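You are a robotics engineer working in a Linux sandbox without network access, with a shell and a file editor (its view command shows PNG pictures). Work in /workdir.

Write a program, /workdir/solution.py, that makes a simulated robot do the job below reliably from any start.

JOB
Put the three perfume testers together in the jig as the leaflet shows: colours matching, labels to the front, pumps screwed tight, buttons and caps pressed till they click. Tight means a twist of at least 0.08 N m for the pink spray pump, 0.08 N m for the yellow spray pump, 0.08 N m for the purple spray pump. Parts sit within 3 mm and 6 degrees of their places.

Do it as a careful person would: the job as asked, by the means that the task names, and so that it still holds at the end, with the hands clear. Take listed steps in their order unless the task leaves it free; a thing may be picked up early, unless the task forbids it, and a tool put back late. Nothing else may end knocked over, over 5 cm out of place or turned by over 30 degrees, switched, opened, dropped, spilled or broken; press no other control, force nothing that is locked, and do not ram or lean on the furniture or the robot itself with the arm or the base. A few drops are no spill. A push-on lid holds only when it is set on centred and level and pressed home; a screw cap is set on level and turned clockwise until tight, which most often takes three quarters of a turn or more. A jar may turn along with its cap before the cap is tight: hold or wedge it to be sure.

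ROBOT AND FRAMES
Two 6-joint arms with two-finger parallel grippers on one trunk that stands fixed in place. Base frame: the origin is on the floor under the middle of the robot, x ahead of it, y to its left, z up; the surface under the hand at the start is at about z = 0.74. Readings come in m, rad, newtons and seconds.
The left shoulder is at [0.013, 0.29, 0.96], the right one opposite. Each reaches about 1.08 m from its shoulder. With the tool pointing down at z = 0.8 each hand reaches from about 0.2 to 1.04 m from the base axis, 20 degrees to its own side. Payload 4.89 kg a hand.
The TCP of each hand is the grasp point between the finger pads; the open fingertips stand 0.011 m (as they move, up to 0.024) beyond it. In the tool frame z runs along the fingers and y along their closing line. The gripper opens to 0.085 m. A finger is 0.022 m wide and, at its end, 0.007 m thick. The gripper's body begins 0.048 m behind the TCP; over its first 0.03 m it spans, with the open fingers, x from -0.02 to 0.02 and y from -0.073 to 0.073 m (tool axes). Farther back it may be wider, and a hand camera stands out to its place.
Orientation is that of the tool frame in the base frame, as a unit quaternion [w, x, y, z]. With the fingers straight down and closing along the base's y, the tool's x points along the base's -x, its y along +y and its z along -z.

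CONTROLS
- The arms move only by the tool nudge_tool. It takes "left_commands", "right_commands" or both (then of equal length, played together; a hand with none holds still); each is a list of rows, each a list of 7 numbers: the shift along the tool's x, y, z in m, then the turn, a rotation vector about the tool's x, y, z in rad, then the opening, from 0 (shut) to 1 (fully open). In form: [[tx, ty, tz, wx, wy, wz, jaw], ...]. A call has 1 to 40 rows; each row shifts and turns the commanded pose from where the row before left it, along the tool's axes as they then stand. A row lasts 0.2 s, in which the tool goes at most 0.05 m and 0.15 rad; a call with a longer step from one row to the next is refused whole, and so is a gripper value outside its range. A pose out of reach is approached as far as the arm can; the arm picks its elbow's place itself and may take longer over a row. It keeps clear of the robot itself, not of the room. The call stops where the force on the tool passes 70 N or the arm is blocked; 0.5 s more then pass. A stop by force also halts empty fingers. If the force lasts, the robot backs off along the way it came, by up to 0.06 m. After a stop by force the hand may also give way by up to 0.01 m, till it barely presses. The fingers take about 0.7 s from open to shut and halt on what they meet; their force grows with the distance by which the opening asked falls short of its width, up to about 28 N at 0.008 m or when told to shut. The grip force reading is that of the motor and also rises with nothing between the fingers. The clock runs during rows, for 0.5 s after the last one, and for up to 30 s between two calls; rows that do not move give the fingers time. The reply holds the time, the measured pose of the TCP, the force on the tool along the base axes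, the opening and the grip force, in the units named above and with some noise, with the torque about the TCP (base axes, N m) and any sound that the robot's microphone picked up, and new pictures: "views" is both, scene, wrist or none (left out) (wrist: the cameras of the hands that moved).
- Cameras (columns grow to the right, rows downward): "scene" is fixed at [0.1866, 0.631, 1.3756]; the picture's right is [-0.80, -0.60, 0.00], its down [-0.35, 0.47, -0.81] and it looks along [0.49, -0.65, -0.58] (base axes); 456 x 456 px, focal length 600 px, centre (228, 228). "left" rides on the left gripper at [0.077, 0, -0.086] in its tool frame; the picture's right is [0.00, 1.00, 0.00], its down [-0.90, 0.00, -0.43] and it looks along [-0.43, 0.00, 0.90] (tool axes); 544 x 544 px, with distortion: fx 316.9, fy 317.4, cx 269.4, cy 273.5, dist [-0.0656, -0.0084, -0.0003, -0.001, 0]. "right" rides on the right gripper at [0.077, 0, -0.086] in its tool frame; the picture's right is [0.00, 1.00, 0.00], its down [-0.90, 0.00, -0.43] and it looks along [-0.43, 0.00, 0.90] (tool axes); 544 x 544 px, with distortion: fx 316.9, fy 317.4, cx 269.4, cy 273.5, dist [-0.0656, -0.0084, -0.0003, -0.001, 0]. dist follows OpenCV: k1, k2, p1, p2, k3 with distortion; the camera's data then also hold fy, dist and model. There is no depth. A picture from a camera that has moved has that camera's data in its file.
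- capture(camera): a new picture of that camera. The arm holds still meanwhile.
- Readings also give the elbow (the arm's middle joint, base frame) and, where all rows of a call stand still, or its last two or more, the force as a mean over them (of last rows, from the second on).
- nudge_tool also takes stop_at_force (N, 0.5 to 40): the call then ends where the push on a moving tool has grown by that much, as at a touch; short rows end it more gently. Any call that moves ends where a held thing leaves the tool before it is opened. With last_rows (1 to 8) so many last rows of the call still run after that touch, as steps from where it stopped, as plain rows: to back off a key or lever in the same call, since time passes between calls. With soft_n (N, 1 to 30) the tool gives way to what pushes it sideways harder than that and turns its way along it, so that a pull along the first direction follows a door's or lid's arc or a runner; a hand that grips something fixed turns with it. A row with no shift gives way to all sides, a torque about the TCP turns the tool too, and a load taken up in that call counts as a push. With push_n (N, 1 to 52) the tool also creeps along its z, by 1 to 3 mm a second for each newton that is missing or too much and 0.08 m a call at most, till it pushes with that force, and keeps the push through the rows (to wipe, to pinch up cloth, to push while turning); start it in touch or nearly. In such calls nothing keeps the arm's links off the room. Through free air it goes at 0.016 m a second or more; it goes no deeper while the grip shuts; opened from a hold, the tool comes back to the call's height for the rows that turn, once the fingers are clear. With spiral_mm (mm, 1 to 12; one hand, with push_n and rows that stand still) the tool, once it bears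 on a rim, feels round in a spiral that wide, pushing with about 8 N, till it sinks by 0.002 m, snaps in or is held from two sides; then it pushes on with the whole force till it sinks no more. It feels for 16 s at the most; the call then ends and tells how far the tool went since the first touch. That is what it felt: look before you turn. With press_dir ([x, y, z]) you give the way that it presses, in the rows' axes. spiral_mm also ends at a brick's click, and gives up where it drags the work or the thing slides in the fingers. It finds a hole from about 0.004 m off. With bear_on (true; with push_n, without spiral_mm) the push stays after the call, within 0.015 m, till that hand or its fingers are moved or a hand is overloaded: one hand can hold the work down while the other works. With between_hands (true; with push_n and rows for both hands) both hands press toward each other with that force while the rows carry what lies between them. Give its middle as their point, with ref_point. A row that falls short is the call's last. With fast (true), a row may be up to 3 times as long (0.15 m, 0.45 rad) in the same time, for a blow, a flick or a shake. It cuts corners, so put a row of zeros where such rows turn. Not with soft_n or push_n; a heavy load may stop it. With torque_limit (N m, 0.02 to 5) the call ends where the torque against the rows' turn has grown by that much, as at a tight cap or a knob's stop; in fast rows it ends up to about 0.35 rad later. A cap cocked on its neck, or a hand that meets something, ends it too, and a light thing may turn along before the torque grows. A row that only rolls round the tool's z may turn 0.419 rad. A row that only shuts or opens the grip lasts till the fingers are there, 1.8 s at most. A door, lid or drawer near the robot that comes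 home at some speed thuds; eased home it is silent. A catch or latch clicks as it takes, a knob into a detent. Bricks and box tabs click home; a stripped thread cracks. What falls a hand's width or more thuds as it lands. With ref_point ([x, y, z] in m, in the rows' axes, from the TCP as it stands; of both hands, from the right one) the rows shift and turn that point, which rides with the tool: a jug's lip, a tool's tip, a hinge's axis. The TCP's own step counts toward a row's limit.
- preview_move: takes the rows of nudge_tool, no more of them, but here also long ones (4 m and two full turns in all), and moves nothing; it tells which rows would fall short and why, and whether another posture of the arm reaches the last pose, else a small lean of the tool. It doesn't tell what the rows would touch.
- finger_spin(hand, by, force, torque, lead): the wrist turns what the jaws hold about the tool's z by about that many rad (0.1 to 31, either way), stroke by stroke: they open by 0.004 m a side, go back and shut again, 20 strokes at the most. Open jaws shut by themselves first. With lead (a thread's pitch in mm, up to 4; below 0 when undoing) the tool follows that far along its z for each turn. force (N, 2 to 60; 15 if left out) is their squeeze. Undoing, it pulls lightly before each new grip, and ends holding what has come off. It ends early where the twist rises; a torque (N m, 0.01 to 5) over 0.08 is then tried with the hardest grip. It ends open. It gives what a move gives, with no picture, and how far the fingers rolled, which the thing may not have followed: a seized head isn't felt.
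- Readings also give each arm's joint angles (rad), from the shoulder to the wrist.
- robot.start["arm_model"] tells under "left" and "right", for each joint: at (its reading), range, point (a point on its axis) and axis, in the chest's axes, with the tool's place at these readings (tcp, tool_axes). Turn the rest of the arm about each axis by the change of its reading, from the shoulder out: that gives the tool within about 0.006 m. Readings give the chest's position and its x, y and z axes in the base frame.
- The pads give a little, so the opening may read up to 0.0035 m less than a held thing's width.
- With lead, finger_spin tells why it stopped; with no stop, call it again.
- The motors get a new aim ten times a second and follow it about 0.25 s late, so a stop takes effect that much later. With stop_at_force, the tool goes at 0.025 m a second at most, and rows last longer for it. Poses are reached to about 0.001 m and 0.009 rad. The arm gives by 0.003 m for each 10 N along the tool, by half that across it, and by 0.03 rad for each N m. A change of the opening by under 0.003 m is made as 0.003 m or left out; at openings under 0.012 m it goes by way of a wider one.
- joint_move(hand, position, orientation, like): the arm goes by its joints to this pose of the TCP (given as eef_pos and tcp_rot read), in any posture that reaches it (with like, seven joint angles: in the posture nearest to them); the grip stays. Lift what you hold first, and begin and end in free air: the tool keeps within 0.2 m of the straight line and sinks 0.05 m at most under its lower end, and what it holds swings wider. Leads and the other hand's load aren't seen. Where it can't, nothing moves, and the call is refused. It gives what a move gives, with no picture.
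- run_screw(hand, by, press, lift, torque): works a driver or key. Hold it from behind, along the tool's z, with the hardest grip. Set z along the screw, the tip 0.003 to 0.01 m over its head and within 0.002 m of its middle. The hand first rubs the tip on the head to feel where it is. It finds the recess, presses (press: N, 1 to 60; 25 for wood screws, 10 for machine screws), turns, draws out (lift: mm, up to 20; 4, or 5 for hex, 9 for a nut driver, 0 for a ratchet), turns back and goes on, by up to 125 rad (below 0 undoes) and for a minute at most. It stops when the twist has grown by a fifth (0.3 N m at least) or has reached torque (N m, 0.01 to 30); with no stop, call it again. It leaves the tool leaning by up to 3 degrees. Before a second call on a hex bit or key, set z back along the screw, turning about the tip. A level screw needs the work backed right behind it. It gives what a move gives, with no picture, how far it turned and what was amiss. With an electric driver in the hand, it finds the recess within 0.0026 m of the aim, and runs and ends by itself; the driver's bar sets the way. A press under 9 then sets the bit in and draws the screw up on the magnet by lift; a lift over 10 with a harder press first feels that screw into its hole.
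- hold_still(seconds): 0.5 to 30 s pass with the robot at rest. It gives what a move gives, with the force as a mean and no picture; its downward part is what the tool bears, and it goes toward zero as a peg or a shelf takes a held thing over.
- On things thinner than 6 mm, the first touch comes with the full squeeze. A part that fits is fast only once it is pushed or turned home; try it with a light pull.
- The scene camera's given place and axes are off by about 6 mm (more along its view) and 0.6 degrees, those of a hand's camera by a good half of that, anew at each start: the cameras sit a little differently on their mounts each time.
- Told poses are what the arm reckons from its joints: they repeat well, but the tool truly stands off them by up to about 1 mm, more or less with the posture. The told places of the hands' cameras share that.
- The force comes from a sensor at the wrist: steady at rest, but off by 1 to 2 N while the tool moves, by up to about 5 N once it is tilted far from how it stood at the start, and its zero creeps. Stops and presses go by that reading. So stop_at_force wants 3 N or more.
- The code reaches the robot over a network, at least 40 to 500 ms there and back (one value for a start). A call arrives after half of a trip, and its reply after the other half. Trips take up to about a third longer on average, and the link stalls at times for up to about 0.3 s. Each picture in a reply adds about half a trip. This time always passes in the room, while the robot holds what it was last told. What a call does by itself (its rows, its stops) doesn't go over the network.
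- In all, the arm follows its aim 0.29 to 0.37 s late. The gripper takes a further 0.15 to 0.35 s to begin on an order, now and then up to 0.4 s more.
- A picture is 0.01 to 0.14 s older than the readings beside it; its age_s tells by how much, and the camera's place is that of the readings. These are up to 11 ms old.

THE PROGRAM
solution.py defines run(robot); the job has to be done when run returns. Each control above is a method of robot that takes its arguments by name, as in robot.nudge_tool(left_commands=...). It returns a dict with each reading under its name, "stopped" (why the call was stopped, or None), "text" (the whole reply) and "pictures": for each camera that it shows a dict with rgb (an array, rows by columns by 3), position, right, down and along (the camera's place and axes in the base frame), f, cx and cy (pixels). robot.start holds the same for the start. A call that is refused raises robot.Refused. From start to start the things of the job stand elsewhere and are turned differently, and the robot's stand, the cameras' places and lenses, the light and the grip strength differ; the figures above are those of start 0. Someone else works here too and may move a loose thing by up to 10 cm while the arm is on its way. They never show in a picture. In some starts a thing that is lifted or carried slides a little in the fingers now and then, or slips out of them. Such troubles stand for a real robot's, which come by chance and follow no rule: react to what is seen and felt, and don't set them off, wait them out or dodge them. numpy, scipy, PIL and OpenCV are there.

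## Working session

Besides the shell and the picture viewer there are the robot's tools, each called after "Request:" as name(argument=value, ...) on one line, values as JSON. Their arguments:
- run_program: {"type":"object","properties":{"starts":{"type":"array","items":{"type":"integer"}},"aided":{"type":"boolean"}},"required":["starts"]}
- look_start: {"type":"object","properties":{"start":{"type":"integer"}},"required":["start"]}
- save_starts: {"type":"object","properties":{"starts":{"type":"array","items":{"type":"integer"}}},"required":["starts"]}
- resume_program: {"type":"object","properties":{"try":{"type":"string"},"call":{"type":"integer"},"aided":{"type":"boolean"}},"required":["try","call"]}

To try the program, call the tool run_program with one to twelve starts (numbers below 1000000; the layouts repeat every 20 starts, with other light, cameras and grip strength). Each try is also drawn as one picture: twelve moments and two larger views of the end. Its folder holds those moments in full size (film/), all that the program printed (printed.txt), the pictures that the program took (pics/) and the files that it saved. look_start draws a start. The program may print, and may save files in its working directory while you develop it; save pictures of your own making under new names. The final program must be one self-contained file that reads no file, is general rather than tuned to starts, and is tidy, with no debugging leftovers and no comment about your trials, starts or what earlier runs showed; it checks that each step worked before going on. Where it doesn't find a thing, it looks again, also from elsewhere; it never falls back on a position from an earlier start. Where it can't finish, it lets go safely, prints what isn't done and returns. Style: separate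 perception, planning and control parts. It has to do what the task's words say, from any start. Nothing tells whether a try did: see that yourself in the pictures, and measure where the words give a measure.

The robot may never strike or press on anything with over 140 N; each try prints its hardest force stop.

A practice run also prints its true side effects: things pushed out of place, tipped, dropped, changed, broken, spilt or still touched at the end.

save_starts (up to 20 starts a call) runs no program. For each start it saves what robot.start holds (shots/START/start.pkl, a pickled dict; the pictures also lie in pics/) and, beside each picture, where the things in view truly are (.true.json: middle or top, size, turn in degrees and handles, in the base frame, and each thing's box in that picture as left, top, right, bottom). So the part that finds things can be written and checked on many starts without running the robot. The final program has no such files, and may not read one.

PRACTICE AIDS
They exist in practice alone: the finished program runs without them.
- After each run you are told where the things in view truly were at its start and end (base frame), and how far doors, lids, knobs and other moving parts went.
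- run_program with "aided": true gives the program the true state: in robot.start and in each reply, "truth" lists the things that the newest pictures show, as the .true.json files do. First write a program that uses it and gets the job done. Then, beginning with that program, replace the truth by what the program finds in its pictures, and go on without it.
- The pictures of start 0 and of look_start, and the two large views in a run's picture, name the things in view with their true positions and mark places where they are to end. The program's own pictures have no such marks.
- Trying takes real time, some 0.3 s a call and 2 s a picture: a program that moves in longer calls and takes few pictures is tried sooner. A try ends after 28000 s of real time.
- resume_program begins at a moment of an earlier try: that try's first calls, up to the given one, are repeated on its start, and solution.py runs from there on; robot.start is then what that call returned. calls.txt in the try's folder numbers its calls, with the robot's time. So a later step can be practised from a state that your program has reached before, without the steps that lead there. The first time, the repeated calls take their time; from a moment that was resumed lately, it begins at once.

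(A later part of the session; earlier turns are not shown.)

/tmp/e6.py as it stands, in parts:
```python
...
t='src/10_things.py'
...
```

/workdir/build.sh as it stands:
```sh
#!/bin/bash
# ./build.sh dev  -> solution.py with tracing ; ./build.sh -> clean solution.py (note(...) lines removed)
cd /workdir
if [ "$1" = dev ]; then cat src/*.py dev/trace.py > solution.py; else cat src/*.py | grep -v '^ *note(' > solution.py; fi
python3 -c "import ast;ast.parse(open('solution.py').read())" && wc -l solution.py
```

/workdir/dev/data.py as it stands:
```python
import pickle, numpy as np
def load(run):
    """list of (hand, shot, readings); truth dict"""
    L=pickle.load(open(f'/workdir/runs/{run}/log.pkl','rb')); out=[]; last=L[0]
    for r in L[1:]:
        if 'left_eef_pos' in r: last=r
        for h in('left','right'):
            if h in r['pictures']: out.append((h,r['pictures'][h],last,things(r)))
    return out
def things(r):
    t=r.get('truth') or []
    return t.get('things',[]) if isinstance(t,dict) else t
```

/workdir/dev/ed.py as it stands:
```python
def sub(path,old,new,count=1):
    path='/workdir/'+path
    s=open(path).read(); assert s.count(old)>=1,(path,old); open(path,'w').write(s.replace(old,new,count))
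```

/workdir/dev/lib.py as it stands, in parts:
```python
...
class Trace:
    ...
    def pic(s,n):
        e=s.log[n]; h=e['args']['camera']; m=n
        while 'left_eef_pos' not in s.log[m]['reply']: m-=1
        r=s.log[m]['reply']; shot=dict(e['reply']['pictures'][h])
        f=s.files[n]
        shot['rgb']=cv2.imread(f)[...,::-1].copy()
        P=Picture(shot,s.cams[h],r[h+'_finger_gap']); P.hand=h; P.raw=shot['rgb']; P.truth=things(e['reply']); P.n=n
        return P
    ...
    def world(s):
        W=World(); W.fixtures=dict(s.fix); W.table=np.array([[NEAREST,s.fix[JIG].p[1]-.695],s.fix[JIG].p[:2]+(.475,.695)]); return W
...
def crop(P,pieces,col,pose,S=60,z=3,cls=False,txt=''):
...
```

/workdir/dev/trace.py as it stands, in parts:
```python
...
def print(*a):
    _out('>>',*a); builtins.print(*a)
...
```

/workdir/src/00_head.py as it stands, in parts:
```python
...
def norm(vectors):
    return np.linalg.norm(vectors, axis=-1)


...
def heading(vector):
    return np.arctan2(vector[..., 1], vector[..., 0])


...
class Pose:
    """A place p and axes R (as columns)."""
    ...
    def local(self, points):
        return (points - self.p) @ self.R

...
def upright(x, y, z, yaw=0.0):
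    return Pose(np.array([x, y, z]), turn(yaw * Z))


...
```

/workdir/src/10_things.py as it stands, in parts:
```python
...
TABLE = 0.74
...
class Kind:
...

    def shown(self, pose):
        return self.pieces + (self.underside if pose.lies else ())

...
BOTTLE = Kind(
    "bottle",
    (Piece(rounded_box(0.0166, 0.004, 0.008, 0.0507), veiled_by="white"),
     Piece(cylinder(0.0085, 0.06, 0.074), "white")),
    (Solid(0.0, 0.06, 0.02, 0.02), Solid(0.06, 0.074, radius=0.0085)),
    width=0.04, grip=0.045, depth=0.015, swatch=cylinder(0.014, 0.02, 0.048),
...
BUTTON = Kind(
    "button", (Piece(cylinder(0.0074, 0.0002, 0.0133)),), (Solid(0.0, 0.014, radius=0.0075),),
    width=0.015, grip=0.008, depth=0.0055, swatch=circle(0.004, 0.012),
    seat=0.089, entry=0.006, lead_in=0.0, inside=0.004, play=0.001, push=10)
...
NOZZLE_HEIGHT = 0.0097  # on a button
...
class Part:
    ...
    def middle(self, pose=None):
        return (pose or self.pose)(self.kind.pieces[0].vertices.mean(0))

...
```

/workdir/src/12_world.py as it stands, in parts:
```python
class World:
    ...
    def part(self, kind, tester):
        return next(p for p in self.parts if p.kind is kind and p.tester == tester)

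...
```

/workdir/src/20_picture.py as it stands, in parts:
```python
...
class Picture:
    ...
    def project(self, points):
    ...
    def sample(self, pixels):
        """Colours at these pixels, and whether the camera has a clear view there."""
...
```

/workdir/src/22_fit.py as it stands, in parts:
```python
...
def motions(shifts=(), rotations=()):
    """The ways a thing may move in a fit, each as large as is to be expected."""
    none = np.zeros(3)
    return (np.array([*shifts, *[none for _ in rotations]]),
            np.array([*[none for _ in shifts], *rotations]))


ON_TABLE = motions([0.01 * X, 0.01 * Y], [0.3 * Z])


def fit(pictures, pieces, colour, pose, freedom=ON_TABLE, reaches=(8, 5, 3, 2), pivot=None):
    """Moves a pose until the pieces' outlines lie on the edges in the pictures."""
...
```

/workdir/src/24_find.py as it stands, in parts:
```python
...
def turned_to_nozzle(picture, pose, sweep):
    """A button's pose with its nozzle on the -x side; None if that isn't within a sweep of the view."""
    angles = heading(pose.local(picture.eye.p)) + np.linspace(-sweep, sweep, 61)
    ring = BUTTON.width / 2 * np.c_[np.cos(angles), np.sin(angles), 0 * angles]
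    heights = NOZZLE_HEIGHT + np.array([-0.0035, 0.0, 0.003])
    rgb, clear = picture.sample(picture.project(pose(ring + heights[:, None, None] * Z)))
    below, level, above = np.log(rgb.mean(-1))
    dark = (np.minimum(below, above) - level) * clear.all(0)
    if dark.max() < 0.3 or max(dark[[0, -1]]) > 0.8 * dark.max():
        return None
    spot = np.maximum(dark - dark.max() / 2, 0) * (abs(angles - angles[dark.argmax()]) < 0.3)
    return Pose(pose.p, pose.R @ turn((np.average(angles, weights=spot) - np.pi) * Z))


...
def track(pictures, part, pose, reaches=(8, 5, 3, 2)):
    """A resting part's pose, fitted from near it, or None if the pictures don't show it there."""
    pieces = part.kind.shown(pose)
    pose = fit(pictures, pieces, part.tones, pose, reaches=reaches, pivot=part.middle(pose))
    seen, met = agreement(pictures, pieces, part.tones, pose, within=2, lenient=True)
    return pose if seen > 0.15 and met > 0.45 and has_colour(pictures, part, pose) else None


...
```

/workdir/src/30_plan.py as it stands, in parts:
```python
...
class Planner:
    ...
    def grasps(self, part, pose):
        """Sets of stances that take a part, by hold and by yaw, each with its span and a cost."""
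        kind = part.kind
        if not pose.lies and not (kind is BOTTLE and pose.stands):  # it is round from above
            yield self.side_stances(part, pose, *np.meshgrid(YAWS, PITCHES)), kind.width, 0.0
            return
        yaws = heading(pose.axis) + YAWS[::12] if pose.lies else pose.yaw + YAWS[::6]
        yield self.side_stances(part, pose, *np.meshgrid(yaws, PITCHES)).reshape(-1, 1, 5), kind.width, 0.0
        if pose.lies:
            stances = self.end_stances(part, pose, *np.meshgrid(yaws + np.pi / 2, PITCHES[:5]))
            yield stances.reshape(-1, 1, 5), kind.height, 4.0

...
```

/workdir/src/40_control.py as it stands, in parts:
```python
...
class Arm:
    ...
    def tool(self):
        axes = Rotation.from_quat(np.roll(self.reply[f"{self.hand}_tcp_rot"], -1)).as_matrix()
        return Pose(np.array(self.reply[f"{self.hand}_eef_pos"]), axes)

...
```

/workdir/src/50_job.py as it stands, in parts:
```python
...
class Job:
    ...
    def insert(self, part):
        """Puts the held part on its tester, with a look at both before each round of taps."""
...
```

View /workdir/v/noz3.png

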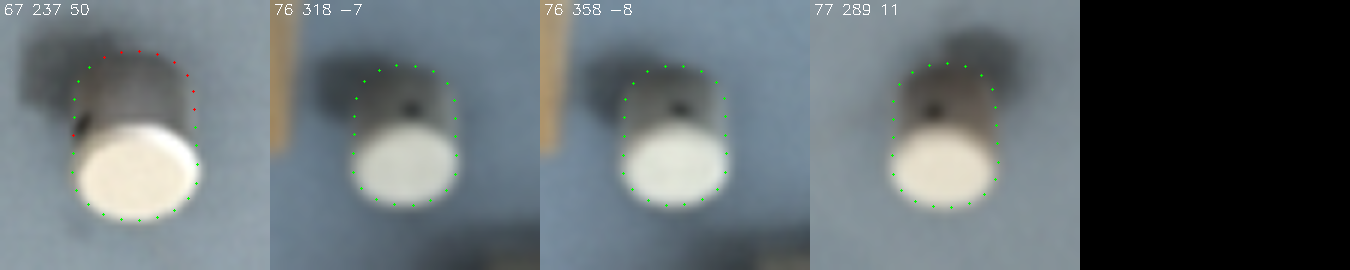

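```bash
cd /workdir; python3 - <<'EOF'
import sys; sys.path.insert(0,'dev')
from ed import sub
sub('src/24_find.py',"if dark.max() < 0.3 or","if dark.max() < 0.14 or")
sub('src/22_fit.py',"ON_TABLE = motions([0.01 * X, 0.01 * Y], [0.3 * Z])\n","ON_TABLE = motions([0.01 * X, 0.01 * Y], [0.3 * Z])\nSLIDING = motions([0.01 * X, 0.01 * Y])\n")
sub('src/24_find.py',"""    pieces = part.kind.shown(pose)
    pose = fit(pictures, pieces, part.tones, pose, reaches=reaches, pivot=part.middle(pose))
""","""    pieces, freedom = part.kind.shown(pose), SLIDING if part.kind.is_round(pose) else ON_TABLE
    pose = fit(pictures, pieces, part.tones, pose, freedom, reaches, part.middle(pose))
""")
sub('src/10_things.py',"""    def shown(self, pose):
""","""    def is_round(self, pose):
        \"\"\"Whether it is round as seen from above.\"\"\"
        return not pose.lies and not (self is BOTTLE and pose.stands)

    def shown(self, pose):
""")
sub('src/30_plan.py',"""        if not pose.lies and not (kind is BOTTLE and pose.stands):  # it is round from above
""","""        if kind.is_round(pose):
""")
EOF
sed -i 's/01\[78\]_/01[789]_/' dev/t_noz2.py; python3 dev/t_noz2.py
```

```text
('0.12', 'slant') 0: 128/129 e [ 5.7  6.  15.4] | 30: 18/18 e [4.2 4.5 6.6] | 50: 8/23 e [  4.1   4.8 104. ] | 75: 4/46 e [113.6 119.  175. ]
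('0.12', 'steep') 30: 2/2 e [2.2 2.8] | 50: 0/4 e [0. 0. 0.] | 75: 0/6 e [0. 0. 0.]
('0.18', 'slant') 0: 21/22 e [2.5 2.9 3. ] | 30: 2/2 e [2.  2.7] | 50: 6/10 e [2.7 2.8 3.1] | 75: 0/27 e [0. 0. 0.]
('0.18', 'steep') 0: 141/141 e [2.7 2.7 3.1] | 30: 38/40 e [2.6 2.7 2.8] | 50: 21/45 e [3.4 3.8 3.9] | 75: 0/117 e [0. 0. 0.]
('0.24', 'slant') 0: 55/56 e [2.3 2.3 2.5] | 30: 19/21 e [4.1 4.5 5. ] | 50: 8/39 e [3.1 3.5 4.1] | 75: 0/118 e [0. 0. 0.]
('0.24', 'steep') 0: 47/53 e [3.7 3.8 4.7] | 30: 27/33 e [3.8 3.8 4. ] | 50: 9/24 e [1.  1.3 2.3] | 75: 0/211 e [0. 0. 0.]
('0.30', 'slant') 0: 53/56 e [3.3 3.7 3.8] | 30: 48/55 e [5.2 7.2 7.3] | 50: 17/71 e [3.4 4.1 5.4] | 75: 4/275 e [74.6 79.6 80.7]
('0.30', 'steep') 0: 15/17 e [2.5 2.6 2.9] | 30: 9/14 e [2.4 2.6 2.7] | 50: 10/29 e [1.5 1.8 3.1] | 75: 0/100 e [0. 0. 0.]
('0.36', 'slant') 0: 7/7 e [1.3 1.5 2.3] | 30: 12/13 e [4.3 4.6 9.8] | 50: 0/10 e [0. 0. 0.] | 75: 0/94 e [0. 0. 0.]
('0.36', 'steep') 0: 9/13 e [1.3 2.1 2.4] | 30: 4/6 e [0.3 1.  3.8] | 50: 2/12 e [0.  1.4 2.4] | 75: 0/44 e [0. 0. 0.]
('held', 'slant') 0: 131/132 e [3.9 4.8 5.6] | 30: 2/19 e [0.  0.1 0.4] | 50: 1/15 e [ 0.   0.  94.3] | 75: 3/34 e [ 40.5 132.8 141.4]
```

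```bash
cd /workdir; cat > dev/t_noz5.py <<'EOF'
exec(open('dev/lib.py').read())
R=pickle.load(open('/tmp/noz.pkl','rb')); ims=[]
for r in R:
    if r[2] and abs(r[3])>12:
        run,n=r[6:]; T=Trace(run); W=T.world(); part=W.parts[6]; P=T.pic(n)
        held={nt[0]:nt for nt in T.notes if nt[1]=='held' and nt[2]=='button'}
        poses=[P.tool@Pose(*held[n][5][0])] if r[0]=='held' else [track([P],part,upright(*t['centre'][:2],TABLE)) for t in P.truth if t['name']=='spray button' and t['centre'][2]<.748]
        for pose in poses:
            if pose is None: continue
            sw=0.7 if r[0]=='held' else 1.15
            q=turned_to_nozzle(P,pose,sw)
            if q is None: continue
            angles=heading(pose.local(P.eye.p))+np.linspace(-sw,sw,61)
            ring=BUTTON.width/2*np.c_[np.cos(angles),np.sin(angles),0*angles]
            rgb,clear=P.sample(P.project(pose(ring+(NOZZLE_HEIGHT+np.array([-0.0035,0,0.003]))[:,None,None]*Z)))
            b,l,a=np.log(rgb.mean(-1)); dark=(np.minimum(b,a)-l)*clear.all(0)
            print(r[:2],round(r[3]),round(r[4]),run,n,dark.max().round(2),dark.argmax())
            im=crop(P,BUTTON.pieces,'white',pose,S=30,z=4,txt=f'{r[0]} {run[-2:]} {n} {r[3]:.0f}')
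            ims.append(im)
rows=[np.hstack((ims[i:i+6]+[ims[0]*0]*6)[:6]) for i in range(0,len(ims),6)]
cv2.imwrite('v/noz5.png',np.vstack(rows))
EOF
python3 dev/t_noz5.py
```

```text
('0.30', 'slant') -81 78 017_start43 33 0.25 29
('0.30', 'slant') -74 79 017_start43 54 0.28 34
('0.12', 'slant') 15 16 017_start43 293 0.69 28
('0.12', 'slant') 175 121 017_start43 361 0.27 55
('0.12', 'slant') -114 166 018_start54 275 0.15 54
('0.12', 'slant') -114 166 018_start54 275 1.06 40
('held', 'slant') -133 166 018_start54 277 0.22 54
('0.12', 'slant') -119 176 018_start57 247 0.15 55
('0.12', 'slant') -119 176 018_start57 247 0.72 57
('held', 'slant') -141 176 018_start57 249 0.22 54
('0.12', 'slant') -113 160 018_start59 273 0.18 53
('0.30', 'slant') -80 79 018_start63 54 0.19 29
('0.30', 'slant') -75 81 018_start63 200 0.41 31
('0.12', 'slant') -21 75 018_start66 255 0.15 53
('held', 'slant') -40 76 018_start66 260 0.14 56
('0.12', 'slant') 104 50 018_start66 276 0.23 54
('held', 'slant') -94 66 019_start62 342 1.3 28
```

View /workdir/v/noz5.png

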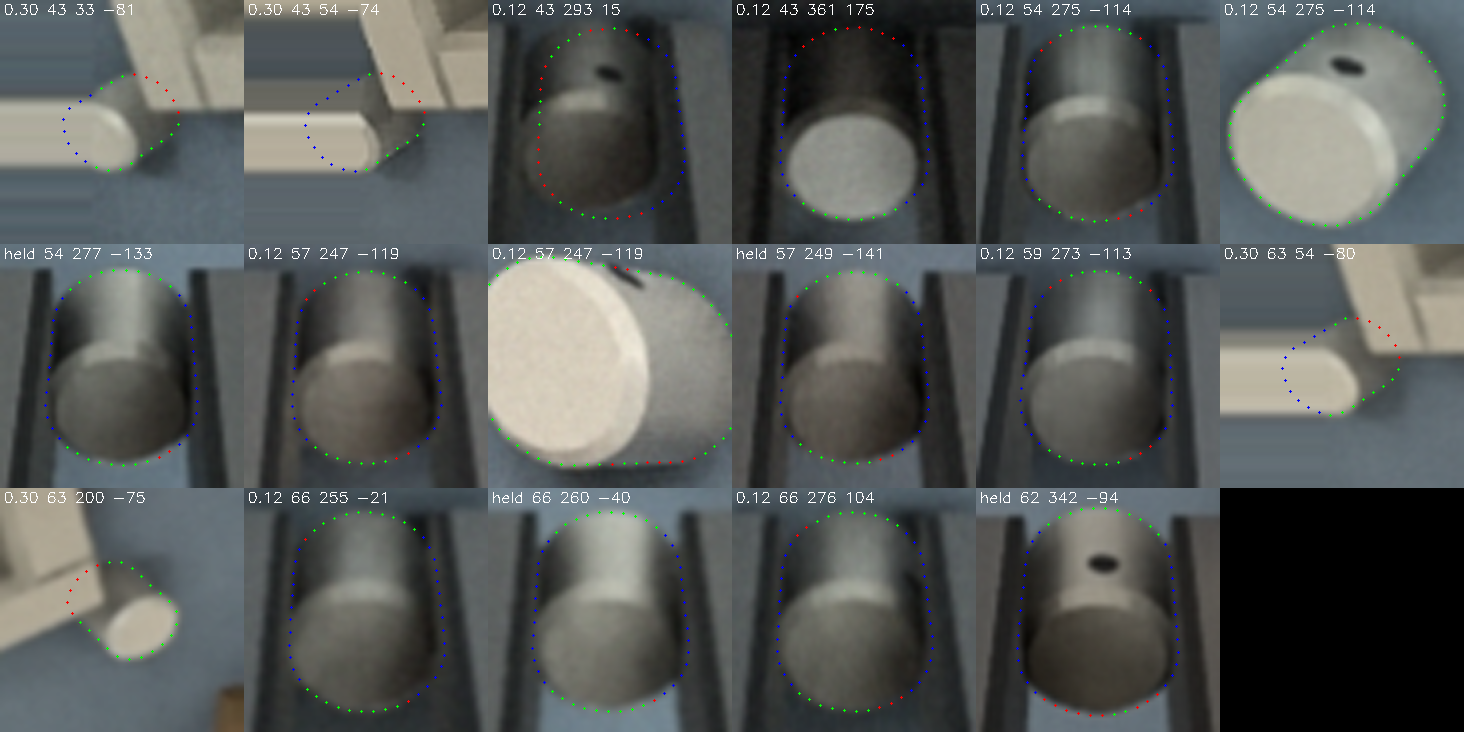

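```bash
cd /workdir; python3 - <<'EOF'
import sys; sys.path.insert(0,'dev')
from ed import sub
sub('src/24_find.py',"""    if dark.max() < 0.14 or max(dark[[0, -1]]) > 0.8 * dark.max():
""","""    faintest = 0.04 / norm(picture.eye.p - pose.p)  # from afar, blur takes its contrast
    if dark.max() < faintest or max(dark[[0, -1]]) > 0.8 * dark.max():
""")
EOF
python3 dev/t_noz2.py; ./build.sh dev
```

```text
('0.12', 'slant') 0: 128/129 e [ 5.7  6.  15.4] | 30: 18/18 e [4.2 4.5 6.6] | 50: 7/23 e [3.7 4.1 4.8] | 75: 0/46 e [0. 0. 0.]
('0.12', 'steep') 30: 2/2 e [2.2 2.8] | 50: 0/4 e [0. 0. 0.] | 75: 0/6 e [0. 0. 0.]
('0.18', 'slant') 0: 21/22 e [2.5 2.9 3. ] | 30: 2/2 e [2.  2.7] | 50: 6/10 e [2.7 2.8 3.1] | 75: 0/27 e [0. 0. 0.]
('0.18', 'steep') 0: 140/141 e [2.7 2.7 3.1] | 30: 31/40 e [2.6 2.7 2.8] | 50: 13/45 e [1.9 3.4 3.8] | 75: 0/117 e [0. 0. 0.]
('0.24', 'slant') 0: 55/56 e [2.3 2.3 2.5] | 30: 19/21 e [4.1 4.5 5. ] | 50: 8/39 e [3.1 3.5 4.1] | 75: 0/118 e [0. 0. 0.]
('0.24', 'steep') 0: 47/53 e [3.7 3.8 4.7] | 30: 23/33 e [3.  3.  3.8] | 50: 8/24 e [1.  1.3 2.3] | 75: 0/211 e [0. 0. 0.]
('0.30', 'slant') 0: 53/56 e [3.3 3.7 3.8] | 30: 50/55 e [5.2 7.2 7.3] | 50: 19/71 e [3.4 4.1 5.4] | 75: 4/275 e [74.6 79.6 80.7]
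('0.30', 'steep') 0: 15/17 e [2.5 2.6 2.9] | 30: 9/14 e [2.4 2.6 2.7] | 50: 11/29 e [1.5 1.8 3.1] | 75: 0/100 e [0. 0. 0.]
('0.36', 'slant') 0: 7/7 e [1.3 1.5 2.3] | 30: 12/13 e [4.3 4.6 9.8] | 50: 0/10 e [0. 0. 0.] | 75: 0/94 e [0. 0. 0.]
('0.36', 'steep') 0: 10/13 e [2.1 2.4 3. ] | 30: 5/6 e [0.3 1.  3.8] | 50: 3/12 e [1.4 2.4 8.9] | 75: 0/44 e [0. 0. 0.]
('held', 'slant') 0: 131/132 e [3.9 4.8 5.6] | 30: 2/19 e [0.  0.1 0.4] | 50: 1/15 e [ 0.   0.  94.3] | 75: 0/34 e [0. 0. 0.]
1877 solution.py
```

```bash
cd /workdir; ./build.sh; awk 'length>110 {print FILENAME": "FNR": "length}' solution.py; python3 - <<'EOF'
import ast,re,collections
src=open('solution.py').read(); tree=ast.parse(src)
names=collections.Counter(re.findall(r'[A-Za-z_][A-Za-z_0-9]*',src))
defs=set()
for n in ast.walk(tree):
    if isinstance(n,(ast.FunctionDef,ast.ClassDef)): defs.add(n.name)
    if isinstance(n,ast.Name) and isinstance(n.ctx,ast.Store): defs.add(n.id)
    if isinstance(n,ast.Attribute) and isinstance(n.ctx,ast.Store): defs.add(n.attr)
    if isinstance(n,ast.alias): defs.add(n.asname or n.name)
print('once only:',[d for d in defs if names[d]<2])
for f in ast.walk(tree):
    if isinstance(f,ast.FunctionDef):
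        loads={n.id for n in ast.walk(f) if isinstance(n,ast.Name) and isinstance(n.ctx,ast.Load)}
        stores={n.id for n in ast.walk(f) if isinstance(n,ast.Name) and isinstance(n.ctx,ast.Store)}|{a.arg for a in f.args.args}
        u=stores-loads-{'_','self'}
        if u: print(f.name,u)
print('note' in names, 'truth' in names, 'open' in {n.id for n in ast.walk(tree) if isinstance(n,ast.Name)})
EOF
grep -n "#" solution.py | grep -v -- "-----" | cut -c1-150 | sed 's/.*# /# /' | head -80; ./build.sh dev
```

```text
1798 solution.py
once only: ['__matmul__', '__call__', '__str__']
standing_up {'hand', 'part'}
True False False
# Geometry
# The things of the job, and the gripper
# the hands work no nearer to the trunk than this
# the leaflet's order, from the robot's left
# a colour that may cover a part of it
# below this height, shade blurs its outline
# the height at which it shows its ground plan best
# where on its axis the pads take it
# how far below that the pads end
# height of its origin over the table in the finished tester
# how far above its seat it first meets the tester
# from this far above its seat, a slope guides it in
# it can come this near to its seat only by going in
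# how far off the axis it still goes in
# the force, in newtons, that makes it click, if it does
# points at which it shows its colour truly
# pieces that are hidden while it stands
# the leaflet's order of steps
# on a button
# the colour of the tester that it goes into
# where it rests, or was picked up; None while it is not found
# where it last was, if it has gone astray
# it has been seen which end is open
# it has been seen which side has the label or nozzle
# its least and greatest x and y
# Perception: pictures and the fit of shapes to them
# the same colour goes on outside the outline
# Perception: finding the things
# from afar, blur takes its contrast
# Planning
# the left arm's; the right one's is opposite
# the room that it takes up, about this middle:
# a finger's width
# how much wider than a part the fingers open to let it go
# height over a grasp from which the part is looked at
# height over the first touch from which the tester is looked at
# height over the table that clears a loose part wherever it stands
# the part needn't be set down on its way
# parts with grasps of them; another attempt is better made another way
# when it is stood up, the pads' other corners mustn't reach far below it
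# the fingers keep off what they lean away from
# each way is places for its origin, the tool's pitch, and what that costs
# it stands only in the hole that it came from
# eases the next grasp
# Control
# the fingers clear the leaflet
# an opening this far short of a part's width gives the full grip
# a part, and its pose in the tool's frame
# Looking about
# ahead, outward, yaw
# an end with more relief than this is open
# x, y, z, roll
# the latest ones, for as long as nothing has moved
# The job
# N m; the job asks for 0.08
# a pump that is tight after less of a turn than this has jammed
# N: to feel a contact, and to slide down a lead-in
# if this push fails, it may have swung the part
1877 solution.py
```

Request:
run_program(starts=[100,101,102,103,104,105,106,107,108,109,110,111])

```text
start 100: the program ran to its end; ended at 731 s after 436 calls; force stops 0; side effects: none; picture: runs/020_start100/film.png
truly, at the start (base frame, m): rose tester bottle middle [0.569, 0.193, 0.777], turned -105.0 degrees; mimosa tester bottle middle [0.794, 0.074, 0.777], turned -87.0 degrees; violet tester bottle middle [0.736, 0.217, 0.777], turned -156.0 degrees; pink spray pump middle [0.789, -0.273, 0.79], turned -82.0 degrees; spray button middle [0.538, -0.098, 0.747], turned -96.0 degrees; pink tester cap middle [0.573, 0.303, 0.76], turned -112.0 degrees; yellow spray pump middle [0.798, -0.331, 0.79], turned -82.0 degrees; spray button middle [0.674, -0.193, 0.747], turned -133.0 degrees; yellow tester cap middle [0.658, 0.367, 0.756], turned -44.0 degrees; purple spray pump middle [0.781, -0.216, 0.79], turned -82.0 degrees; spray button middle [0.513, -0.271, 0.747], turned -86.0 degrees; purple tester cap middle [0.643, 0.222, 0.756], turned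 -71.0 degrees; pump block middle [0.789, -0.273, 0.771], turned -82.0 degrees
truly, at the end (base frame, m): rose tester bottle middle [0.65, 0.07, 0.785], turned -90.0 degrees; mimosa tester bottle middle [0.65, 0.0, 0.785], turned -89.0 degrees; violet tester bottle middle [0.65, -0.07, 0.785], turned -90.0 degrees; pink tester cap middle [0.65, 0.07, 0.83], turned -128.0 degrees; yellow tester cap middle [0.65, 0.0, 0.83], turned -179.0 degrees; purple tester cap middle [0.65, -0.07, 0.83], turned -180.0 degrees
button of the pink tester: it is not where it was
All three testers are together.

start 101: the program ran to its end; ended at 856 s after 435 calls; force stops 0; side effects: none; picture: runs/020_start101/film.png
truly, at the start (base frame, m): rose tester bottle middle [0.772, 0.192, 0.777], turned -173.0 degrees; mimosa tester bottle middle [0.688, 0.429, 0.777], turned 136.0 degrees; violet tester bottle middle [0.747, 0.359, 0.777], turned -13.0 degrees; pink spray pump middle [0.787, -0.31, 0.79], turned -80.0 degrees; spray button middle [0.576, -0.152, 0.747], turned -160.0 degrees; pink tester cap middle [0.637, 0.232, 0.76], turned -87.0 degrees; yellow spray pump middle [0.797, -0.367, 0.79], turned -80.0 degrees; spray button middle [0.59, -0.328, 0.747], turned -99.0 degrees; yellow tester cap middle [0.7, 0.271, 0.756], turned -111.0 degrees; purple spray pump middle [0.776, -0.253, 0.79], turned -80.0 degrees; spray button middle [0.663, -0.288, 0.747], turned -156.0 degrees; purple tester cap middle [0.812, 0.012, 0.756], turned 2.0 degrees; pump block middle [0.787, -0.31, 0.771], turned -80.0 degrees
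truly, at the end (base frame, m): rose tester bottle middle [0.7, 0.02, 0.785], turned -91.0 degrees; mimosa tester bottle middle [0.7, -0.05, 0.785], turned -90.0 degrees; violet tester bottle middle [0.7, -0.12, 0.785], turned -90.0 degrees; pink spray pump middle [0.7, 0.02, 0.797], turned -32.0 degrees; pink tester cap middle [0.7, 0.02, 0.83], turned -104.0 degrees; yellow tester cap middle [0.7, -0.05, 0.83], turned 179.0 degrees; purple tester cap middle [0.7, -0.12, 0.83], turned -169.0 degrees
All three testers are together.

start 102: the program ran to its end; ended at 658 s after 406 calls; force stops 0; side effects: none; picture: runs/020_start102/film.png
truly, at the start (base frame, m): rose tester bottle middle [0.921, 0.252, 0.777], turned -60.0 degrees; mimosa tester bottle middle [0.755, 0.185, 0.777], turned 18.0 degrees; violet tester bottle middle [0.731, 0.015, 0.777], turned 111.0 degrees; pink spray pump middle [0.795, -0.274, 0.79], turned -85.0 degrees; spray button middle [0.611, -0.161, 0.747], turned 176.0 degrees; pink tester cap middle [0.563, 0.288, 0.76], turned -78.0 degrees; yellow spray pump middle [0.8, -0.332, 0.79], turned -85.0 degrees; spray button middle [0.731, -0.158, 0.747], turned 20.0 degrees; yellow tester cap middle [0.718, 0.367, 0.76], turned -73.0 degrees; purple spray pump middle [0.79, -0.217, 0.79], turned -85.0 degrees; spray button middle [0.724, -0.284, 0.747], turned -77.0 degrees; purple tester cap middle [0.671, 0.164, 0.76], turned -82.0 degrees; pump block middle [0.795, -0.274, 0.771], turned -85.0 degrees; leaflet middle [0.972, -0.019, 0.873], turned -95.0 degrees
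truly, at the end (base frame, m): rose tester bottle middle [0.65, 0.07, 0.785], turned -89.0 degrees; mimosa tester bottle middle [0.65, 0.001, 0.785], turned -90.0 degrees; violet tester bottle middle [0.65, -0.07, 0.785], turned -90.0 degrees; pink tester cap middle [0.65, 0.07, 0.83], turned -93.0 degrees; yellow tester cap middle [0.65, 0.001, 0.83], turned -104.0 degrees; purple tester cap middle [0.65, -0.07, 0.83], turned -127.0 degrees
All three testers are together.

start 103: the program ran to its end; ended at 878 s after 522 calls; force stops 0; side effects: none; picture: runs/020_start103/film.png
truly, at the start (base frame, m): rose tester bottle middle [0.74, 0.356, 0.777], turned 66.0 degrees; mimosa tester bottle middle [0.728, 0.019, 0.777], turned -133.0 degrees; violet tester bottle middle [0.523, 0.274, 0.777], turned 37.0 degrees; pink spray pump middle [0.678, -0.162, 0.79], turned -101.0 degrees; spray button middle [0.645, -0.027, 0.747], turned -75.0 degrees; pink tester cap middle [0.554, 0.365, 0.756], turned 170.0 degrees; yellow spray pump middle [0.668, -0.219, 0.79], turned -101.0 degrees; spray button middle [0.531, -0.07, 0.747], turned -113.0 degrees; yellow tester cap middle [0.545, 0.453, 0.756], turned -66.0 degrees; purple spray pump middle [0.689, -0.105, 0.79], turned -101.0 degrees; spray button middle [0.499, -0.189, 0.747], turned -91.0 degrees; purple tester cap middle [0.728, 0.256, 0.756], turned 174.0 degrees; pump block middle [0.678, -0.162, 0.771], turned -101.0 degrees; leaflet middle [0.907, 0.053, 0.873], turned -99.0 degrees
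truly, at the end (base frame, m): rose tester bottle middle [0.6, 0.17, 0.785], turned -90.0 degrees; mimosa tester bottle middle [0.6, 0.1, 0.785], turned -89.0 degrees; violet tester bottle middle [0.6, 0.03, 0.785], turned -90.0 degrees; pink tester cap middle [0.6, 0.17, 0.83], turned 164.0 degrees; yellow tester cap middle [0.6, 0.1, 0.83], turned 179.0 degrees; purple tester cap middle [0.6, 0.03, 0.83], turned 168.0 degrees
bottle of the pink tester: it is not where it was
All three testers are together.

start 104: the program ran to its end; ended at 1918 s after 1185 calls; force stops 0; side effects: tester cap0 on the floor; picture: runs/020_start104/film.png
truly, at the start (base frame, m): rose tester bottle middle [0.664, 0.173, 0.777], turned 41.0 degrees; mimosa tester bottle middle [0.914, -0.035, 0.777], turned -24.0 degrees; violet tester bottle middle [0.654, -0.054, 0.777], turned 67.0 degrees; pink spray pump middle [0.871, -0.274, 0.79], turned -85.0 degrees; spray button middle [0.645, -0.134, 0.747], turned -94.0 degrees; pink tester cap middle [0.78, 0.253, 0.76], turned -90.0 degrees; yellow spray pump middle [0.876, -0.332, 0.79], turned -85.0 degrees; spray button middle [0.73, -0.22, 0.747], turned -118.0 degrees; yellow tester cap middle [0.63, 0.313, 0.76], turned -111.0 degrees; purple spray pump middle [0.866, -0.216, 0.79], turned -85.0 degrees; spray button middle [0.746, -0.325, 0.747], turned -102.0 degrees; purple tester cap middle [0.854, 0.226, 0.76], turned -120.0 degrees
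truly, at the end (base frame, m): rose tester bottle middle [0.75, 0.07, 0.785], turned -89.0 degrees; mimosa tester bottle middle [0.75, 0.0, 0.785], turned -89.0 degrees; violet tester bottle middle [0.75, -0.07, 0.785], turned -90.0 degrees; pink spray pump middle [0.75, 0.07, 0.797], turned -53.0 degrees; spray button middle [0.75, -0.07, 0.836], turned -89.0 degrees; yellow spray pump middle [0.75, 0.0, 0.797], turned -56.0 degrees; spray button middle [0.75, 0.0, 0.836], turned -90.0 degrees; yellow tester cap middle [0.63, 0.313, 0.76], turned -111.0 degrees; purple spray pump middle [0.75, -0.07, 0.797], turned -69.0 degrees; spray button middle [0.75, 0.07, 0.836], turned -90.0 degrees; purple tester cap middle [0.858, 0.228, 0.76], turned -122.0 degrees
bottle of the pink tester: it is not where it was
cap of the pink tester: stopped in row 7 (left hand): the held thing left the tool; the commanded pose is now the measured one
  it slipped from the fingers
cap of the pink tester: it was not found
cap of the pink tester: it was not found
cap of the pink tester: it was not found
cap of the pink tester: it was not found
cap of the pink tester: it was not found
cap of the pink tester: it was not found
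cap of the pink tester: it was not found
cap of the pink tester: it was not found
cap of the pink tester: it was not found
Stopping: the cap of the pink tester could not be fitted
Not done: cap of the pink tester, cap of the yellow tester, cap of the purple tester

start 105: the program ran to its end; ended at 705 s after 435 calls; force stops 0; side effects: none; picture: runs/020_start105/film.png
truly, at the start (base frame, m): rose tester bottle middle [0.825, 0.074, 0.777], turned -8.0 degrees; mimosa tester bottle middle [0.939, 0.351, 0.777], turned 25.0 degrees; violet tester bottle middle [0.58, 0.204, 0.777], turned 1.0 degrees; pink spray pump middle [0.798, -0.1, 0.79], turned -84.0 degrees; spray button middle [0.636, -0.027, 0.747], turned -93.0 degrees; pink tester cap middle [0.765, 0.239, 0.76], turned -58.0 degrees; yellow spray pump middle [0.804, -0.158, 0.79], turned -84.0 degrees; spray button middle [0.67, -0.198, 0.747], turned -103.0 degrees; yellow tester cap middle [0.585, 0.282, 0.756], turned -141.0 degrees; purple spray pump middle [0.793, -0.043, 0.79], turned -84.0 degrees; spray button middle [0.592, -0.192, 0.747], turned -104.0 degrees; purple tester cap middle [0.685, 0.271, 0.756], turned -161.0 degrees; pump block middle [0.798, -0.1, 0.771], turned -84.0 degrees; leaflet middle [1.036, 0.071, 0.873], turned -94.0 degrees
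truly, at the end (base frame, m): rose tester bottle middle [0.7, 0.12, 0.785], turned -89.0 degrees; mimosa tester bottle middle [0.7, 0.05, 0.785], turned -90.0 degrees; violet tester bottle middle [0.7, -0.02, 0.785], turned -89.0 degrees; pink tester cap middle [0.7, 0.12, 0.83], turned -63.0 degrees; yellow tester cap middle [0.7, 0.05, 0.83], turned -180.0 degrees; purple tester cap middle [0.7, -0.02, 0.83], turned -173.0 degrees
All three testers are together.

start 106: the program ran to its end; ended at 737 s after 427 calls; force stops 0; side effects: none; picture: runs/020_start106/film.png
truly, at the start (base frame, m): rose tester bottle middle [0.852, 0.204, 0.777], turned -162.0 degrees; mimosa tester bottle middle [0.727, 0.154, 0.777], turned -104.0 degrees; violet tester bottle middle [0.727, -0.104, 0.777], turned -35.0 degrees; pink spray pump middle [0.673, -0.334, 0.79], turned -108.0 degrees; spray button middle [0.541, -0.223, 0.747], turned -125.0 degrees; pink tester cap middle [0.478, 0.082, 0.76], turned -105.0 degrees; yellow spray pump middle [0.656, -0.389, 0.79], turned -108.0 degrees; spray button middle [0.507, -0.374, 0.747], turned -89.0 degrees; yellow tester cap middle [0.496, 0.326, 0.756], turned 93.0 degrees; purple spray pump middle [0.691, -0.279, 0.79], turned -108.0 degrees; spray button middle [0.567, -0.345, 0.747], turned -15.0 degrees; purple tester cap middle [0.605, 0.062, 0.756], turned -16.0 degrees; pump block middle [0.673, -0.334, 0.771], turned -108.0 degrees; leaflet middle [0.897, -0.164, 0.873], turned -90.0 degrees
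truly, at the end (base frame, m): rose tester bottle middle [0.6, -0.03, 0.785], turned -89.0 degrees; mimosa tester bottle middle [0.6, -0.1, 0.785], turned -90.0 degrees; violet tester bottle middle [0.6, -0.169, 0.785], turned -90.0 degrees; pink tester cap middle [0.6, -0.03, 0.83], turned -141.0 degrees; yellow tester cap middle [0.6, -0.1, 0.83], turned 179.0 degrees; purple tester cap middle [0.6, -0.169, 0.83], turned -160.0 degrees; pump block middle [0.673, -0.334, 0.771], turned -108.0 degrees
cap of the pink tester: it is not where it was
All three testers are together.

start 107: the program ran to its end; ended at 697 s after 390 calls; force stops 0; side effects: none; picture: runs/020_start107/film.png
truly, at the start (base frame, m): rose tester bottle middle [0.489, 0.232, 0.777], turned 101.0 degrees; mimosa tester bottle middle [0.723, 0.165, 0.777], turned 83.0 degrees; violet tester bottle middle [0.735, -0.051, 0.777], turned 11.0 degrees; pink spray pump middle [0.679, -0.194, 0.79], turned -90.0 degrees; spray button middle [0.466, -0.065, 0.747], turned -129.0 degrees; pink tester cap middle [0.591, 0.343, 0.756], turned 43.0 degrees; yellow spray pump middle [0.679, -0.252, 0.79], turned -90.0 degrees; spray button middle [0.578, -0.149, 0.747], turned 51.0 degrees; yellow tester cap middle [0.595, 0.467, 0.756], turned 140.0 degrees; purple spray pump middle [0.679, -0.136, 0.79], turned -90.0 degrees; spray button middle [0.616, -0.254, 0.747], turned -95.0 degrees; purple tester cap middle [0.625, 0.215, 0.76], turned -115.0 degrees; pump block middle [0.679, -0.194, 0.771], turned -90.0 degrees; leaflet middle [0.913, 0.08, 0.873], turned -96.0 degrees
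truly, at the end (base frame, m): rose tester bottle middle [0.6, 0.12, 0.785], turned -89.0 degrees; mimosa tester bottle middle [0.6, 0.05, 0.785], turned -90.0 degrees; violet tester bottle middle [0.6, -0.02, 0.785], turned -90.0 degrees; pink tester cap middle [0.6, 0.12, 0.83], turned 166.0 degrees; yellow tester cap middle [0.6, 0.05, 0.83], turned 179.0 degrees; purple tester cap middle [0.6, -0.02, 0.83], turned -162.0 degrees
All three testers are together.

start 108: the program ran to its end; ended at 775 s after 424 calls; force stops 0; side effects: none; picture: runs/020_start108/film.png
truly, at the start (base frame, m): rose tester bottle middle [0.673, 0.348, 0.777], turned 29.0 degrees; mimosa tester bottle middle [0.741, 0.254, 0.777], turned -147.0 degrees; violet tester bottle middle [0.766, 0.166, 0.777], turned 162.0 degrees; pink spray pump middle [0.723, -0.134, 0.79], turned -74.0 degrees; spray button middle [0.604, -0.116, 0.747], turned -71.0 degrees; pink tester cap middle [0.524, 0.295, 0.76], turned -60.0 degrees; yellow spray pump middle [0.739, -0.189, 0.79], turned -74.0 degrees; spray button middle [0.539, -0.202, 0.747], turned -124.0 degrees; yellow tester cap middle [0.656, 0.451, 0.756], turned 14.0 degrees; purple spray pump middle [0.707, -0.078, 0.79], turned -74.0 degrees; spray button middle [0.464, -0.235, 0.747], turned -108.0 degrees; purple tester cap middle [0.468, 0.151, 0.76], turned -77.0 degrees; pump block middle [0.723, -0.134, 0.771], turned -74.0 degrees; leaflet middle [0.918, 0.165, 0.873], turned -91.0 degrees
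truly, at the end (base frame, m): rose tester bottle middle [0.6, 0.12, 0.785], turned -90.0 degrees; mimosa tester bottle middle [0.6, 0.05, 0.785], turned -90.0 degrees; violet tester bottle middle [0.6, -0.02, 0.785], turned -90.0 degrees; pink tester cap middle [0.6, 0.12, 0.83], turned -77.0 degrees; yellow tester cap middle [0.6, 0.05, 0.83], turned 169.0 degrees; purple tester cap middle [0.6, -0.02, 0.83], turned -92.0 degrees
All three testers are together.

start 109: the program ran to its end; ended at 796 s after 441 calls; force stops 0; side effects: none; picture: runs/020_start109/film.png
truly, at the start (base frame, m): rose tester bottle middle [0.853, 0.276, 0.777], turned 85.0 degrees; mimosa tester bottle middle [0.715, 0.172, 0.777], turned -106.0 degrees; violet tester bottle middle [0.555, -0.135, 0.777], turned -42.0 degrees; pink spray pump middle [0.76, -0.318, 0.79], turned -98.0 degrees; spray button middle [0.604, -0.314, 0.747], turned -89.0 degrees; pink tester cap middle [0.703, 0.102, 0.756], turned 64.0 degrees; yellow spray pump middle [0.752, -0.375, 0.79], turned -98.0 degrees; spray button middle [0.523, -0.286, 0.747], turned -117.0 degrees; yellow tester cap middle [0.527, 0.216, 0.756], turned 18.0 degrees; purple spray pump middle [0.768, -0.26, 0.79], turned -98.0 degrees; spray button middle [0.61, -0.378, 0.747], turned -79.0 degrees; purple tester cap middle [0.517, 0.007, 0.76], turned -96.0 degrees; pump block middle [0.76, -0.318, 0.771], turned -98.0 degrees
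truly, at the end (base frame, m): rose tester bottle middle [0.65, -0.03, 0.785], turned -89.0 degrees; mimosa tester bottle middle [0.65, -0.099, 0.785], turned -90.0 degrees; violet tester bottle middle [0.65, -0.169, 0.785], turned -90.0 degrees; pink tester cap middle [0.65, -0.03, 0.83], turned 166.0 degrees; yellow tester cap middle [0.65, -0.099, 0.83], turned -179.0 degrees; purple tester cap middle [0.65, -0.169, 0.83], turned -96.0 degrees; pump block middle [0.76, -0.318, 0.771], turned -98.0 degrees
All three testers are together.

start 110: the program ran to its end; ended at 731 s after 418 calls; force stops 0; side effects: none; picture: runs/020_start110/film.png
truly, at the start (base frame, m): rose tester bottle middle [0.84, 0.311, 0.777], turned 98.0 degrees; mimosa tester bottle middle [0.586, 0.199, 0.777], turned 121.0 degrees; violet tester bottle middle [0.979, 0.308, 0.777], turned -80.0 degrees; pink spray pump middle [0.858, -0.295, 0.79], turned -99.0 degrees; spray button middle [0.7, -0.196, 0.747], turned -87.0 degrees; pink tester cap middle [0.781, 0.242, 0.756], turned -54.0 degrees; yellow spray pump middle [0.85, -0.353, 0.79], turned -99.0 degrees; spray button middle [0.786, -0.28, 0.747], turned -78.0 degrees; yellow tester cap middle [0.883, 0.245, 0.756], turned -99.0 degrees; purple spray pump middle [0.867, -0.238, 0.79], turned -99.0 degrees; spray button middle [0.693, -0.308, 0.747], turned 142.0 degrees; purple tester cap middle [0.674, 0.073, 0.756], turned -148.0 degrees; pump block middle [0.858, -0.295, 0.771], turned -99.0 degrees
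truly, at the end (base frame, m): rose tester bottle middle [0.75, 0.02, 0.785], turned -89.0 degrees; mimosa tester bottle middle [0.75, -0.05, 0.785], turned -89.0 degrees; violet tester bottle middle [0.75, -0.12, 0.785], turned -89.0 degrees; pink tester cap middle [0.75, 0.02, 0.83], turned 165.0 degrees; yellow tester cap middle [0.75, -0.05, 0.83], turned 180.0 degrees; purple tester cap middle [0.75, -0.12, 0.83], turned -180.0 degrees
All three testers are together.

start 111: the program ran to its end; ended at 715 s after 408 calls; force stops 0; side effects: none; picture: runs/020_start111/film.png
truly, at the start (base frame, m): rose tester bottle middle [0.883, 0.373, 0.777], turned 33.0 degrees; mimosa tester bottle middle [0.592, -0.018, 0.777], turned 170.0 degrees; violet tester bottle middle [0.536, 0.252, 0.777], turned 57.0 degrees; pink spray pump middle [0.851, -0.246, 0.79], turned -94.0 degrees; spray button middle [0.598, -0.104, 0.747], turned -77.0 degrees; pink tester cap middle [0.805, 0.218, 0.756], turned 103.0 degrees; yellow spray pump middle [0.847, -0.304, 0.79], turned -94.0 degrees; spray button middle [0.786, -0.258, 0.747], turned -98.0 degrees; yellow tester cap middle [0.571, 0.364, 0.756], turned -7.0 degrees; purple spray pump middle [0.854, -0.188, 0.79], turned -94.0 degrees; spray button middle [0.664, -0.251, 0.747], turned -65.0 degrees; purple tester cap middle [0.655, 0.206, 0.756], turned 11.0 degrees; pump block middle [0.851, -0.246, 0.771], turned -94.0 degrees
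truly, at the end (base frame, m): rose tester bottle middle [0.7, 0.07, 0.785], turned -89.0 degrees; mimosa tester bottle middle [0.7, 0.0, 0.785], turned -90.0 degrees; violet tester bottle middle [0.7, -0.07, 0.785], turned -89.0 degrees; pink tester cap middle [0.7, 0.07, 0.83], turned 165.0 degrees; yellow tester cap middle [0.7, 0.0, 0.83], turned -180.0 degrees; purple tester cap middle [0.7, -0.07, 0.83], turned -180.0 degrees
All three testers are together.
```

```bash
cd /workdir; grep -n -A14 "grasp pink cap" runs/020_start104/out.txt | cut -c1-260 | head -40; python3 - <<'EOF'
exec(open('dev/lib.py').read())
T=Trace('020_start104')
n0=[n for n,e in T.log.items() if 'left the tool' in str(e['reply'].get('stopped'))][0]
for n in range(n0-9,n0+4):
    e=T.log[n]; r=e['reply']
    print(n,e['call'],r.get('time_s'),r.get('left_eef_pos'),r.get('left_finger_gap'),r.get('left_finger_force'),r.get('stopped'),r.get('heard'), len(e['args'].get('left_commands',[])))
print(np.array(T.log[n0]['args']['left_commands']).round(3))
print(T.log[n0]['reply']['text'])
EOF
```

```text
129:[331 686s] grasp pink cap left [0.7798 0.2534 0.7769 0.     0.    ] 0.053 True
130-[336 696s] hover pink cap no truth
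131-[338 698s] hover pink cap no truth
132-[342 704s] last pink cap no truth
133-[344 706s] shut pink cap [[ 0.2  0.4 36.7] 0.3 no truth]
134-[346 708s] held pink cap [[ 0.2  0.5 36.7] 0.3 no truth] False
135-[348 711s]    ! nudge_tool stopped in row 7 (left hand): the held thing left the tool; the commanded pose is now the measured one
136-[348 711s] >> cap of the pink tester: stopped in row 7 (left hand): the held thing left the tool; the commanded pose is now the measured one
137-[348 711s] >>   it slipped from the fingers
138-[357 727s] refound pink cap None
139-[439 838s] >> cap of the pink tester: it was not found
140-[450 861s] refound pink cap None
141-[532 973s] >> cap of the pink tester: it was not found
142-[543 995s] refound pink cap None
143-[625 1106s] >> cap of the pink tester: it was not found
339 nudge_tool 699.4 [0.7793, 0.2539, 0.8272] 0.0532 0.0 None None 2
340 nudge_tool 702.4 [0.7797, 0.2531, 0.7766] 0.0532 0.1 None None 3
341 nudge_tool 703.6 [0.7797, 0.2531, 0.7768] 0.0532 0.0 None None 1
342 capture None None None None None None 0
343 nudge_tool 705.6 [0.7798, 0.2531, 0.7766] 0.0328 25.4 None None 1
344 capture None None None None None None 0
345 nudge_tool 708.2 [0.7798, 0.2538, 0.8274] 0.0328 25.1 None None 6
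346 capture None None None None None None 0
347 preview_move None None None None None None 3
348 nudge_tool 711.4 [0.7564, 0.1082, 0.9217] 0.0232 0.0 stopped in row 7 (left hand): the held thing left the tool; the commanded pose is now the measured one None 10
349 preview_move None None None None None None 1
350 nudge_tool 714.4 [0.7735, 0.1086, 0.9668] 0.0852 0.1 None None 5
351 capture None None None None None None 0
[[ 0.    -0.    -0.021  0.    -0.002 -0.     0.271]
 [ 0.     0.    -0.022  0.     0.     0.     0.271]
 [ 0.005 -0.031 -0.011 -0.     0.001  0.044  0.271]
 [ 0.004 -0.031 -0.011 -0.     0.001  0.044  0.271]
 [ 0.002 -0.031 -0.011 -0.     0.001  0.044  0.271]
 [ 0.001 -0.031 -0.011 -0.     0.001  0.044  0.271]
 [-0.    -0.031 -0.011 -0.     0.001  0.044  0.271]
 [-0.002 -0.031 -0.011 -0.     0.001  0.044  0.271]
 [ 0.     0.     0.     0.     0.     0.     0.271]
 [ 0.     0.     0.     0.     0.     0.     0.271]]
time_s: 711.4
left_eef_pos: [0.7564, 0.1082, 0.9217]
left_tcp_rot: [-0.003, 0.101, 0.995, 0.0]
left_wrist_force: [-0.3, 0.0, 0.2]
left_ft_torque: [-0.04, -0.03, -0.01]
left_finger_gap: 0.0232
left_finger_force: 0.0
left_joint angles: [0.244, 0.714, 0.0, 1.159, 1.868, 1.571, 0.042]
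left_elbow: [0.3279, 0.346, 1.2812]
right_eef_pos: [0.4497, -0.4799, 1.0403]
right_tcp_rot: [0.0, 0.0, 1.0, 0.001]
right_wrist_force: [-0.3, -1.3, -0.5]
right_ft_torque: [0.2, -0.05, 0.01]
right_finger_gap: 0.0852
right_finger_force: 0.0
right_joint angles: [-0.499, -0.264, 0.0, 2.059, 1.794, 1.569, -0.499]
right_elbow: [-0.034, -0.361, 1.3698]
left joints allow a turn about the tool's z of: [2.967, -2.967]
chest position: [-0.0, -0.0002, 0.9599]
chest axes: [[1.0, -0.0001, 0.0001], [0.0001, 1.0, 0.0001], [-0.0001, -0.0001, 1.0]]
stopped in row 7 (left hand): the held thing left the tool; the commanded pose is now the measured one
```

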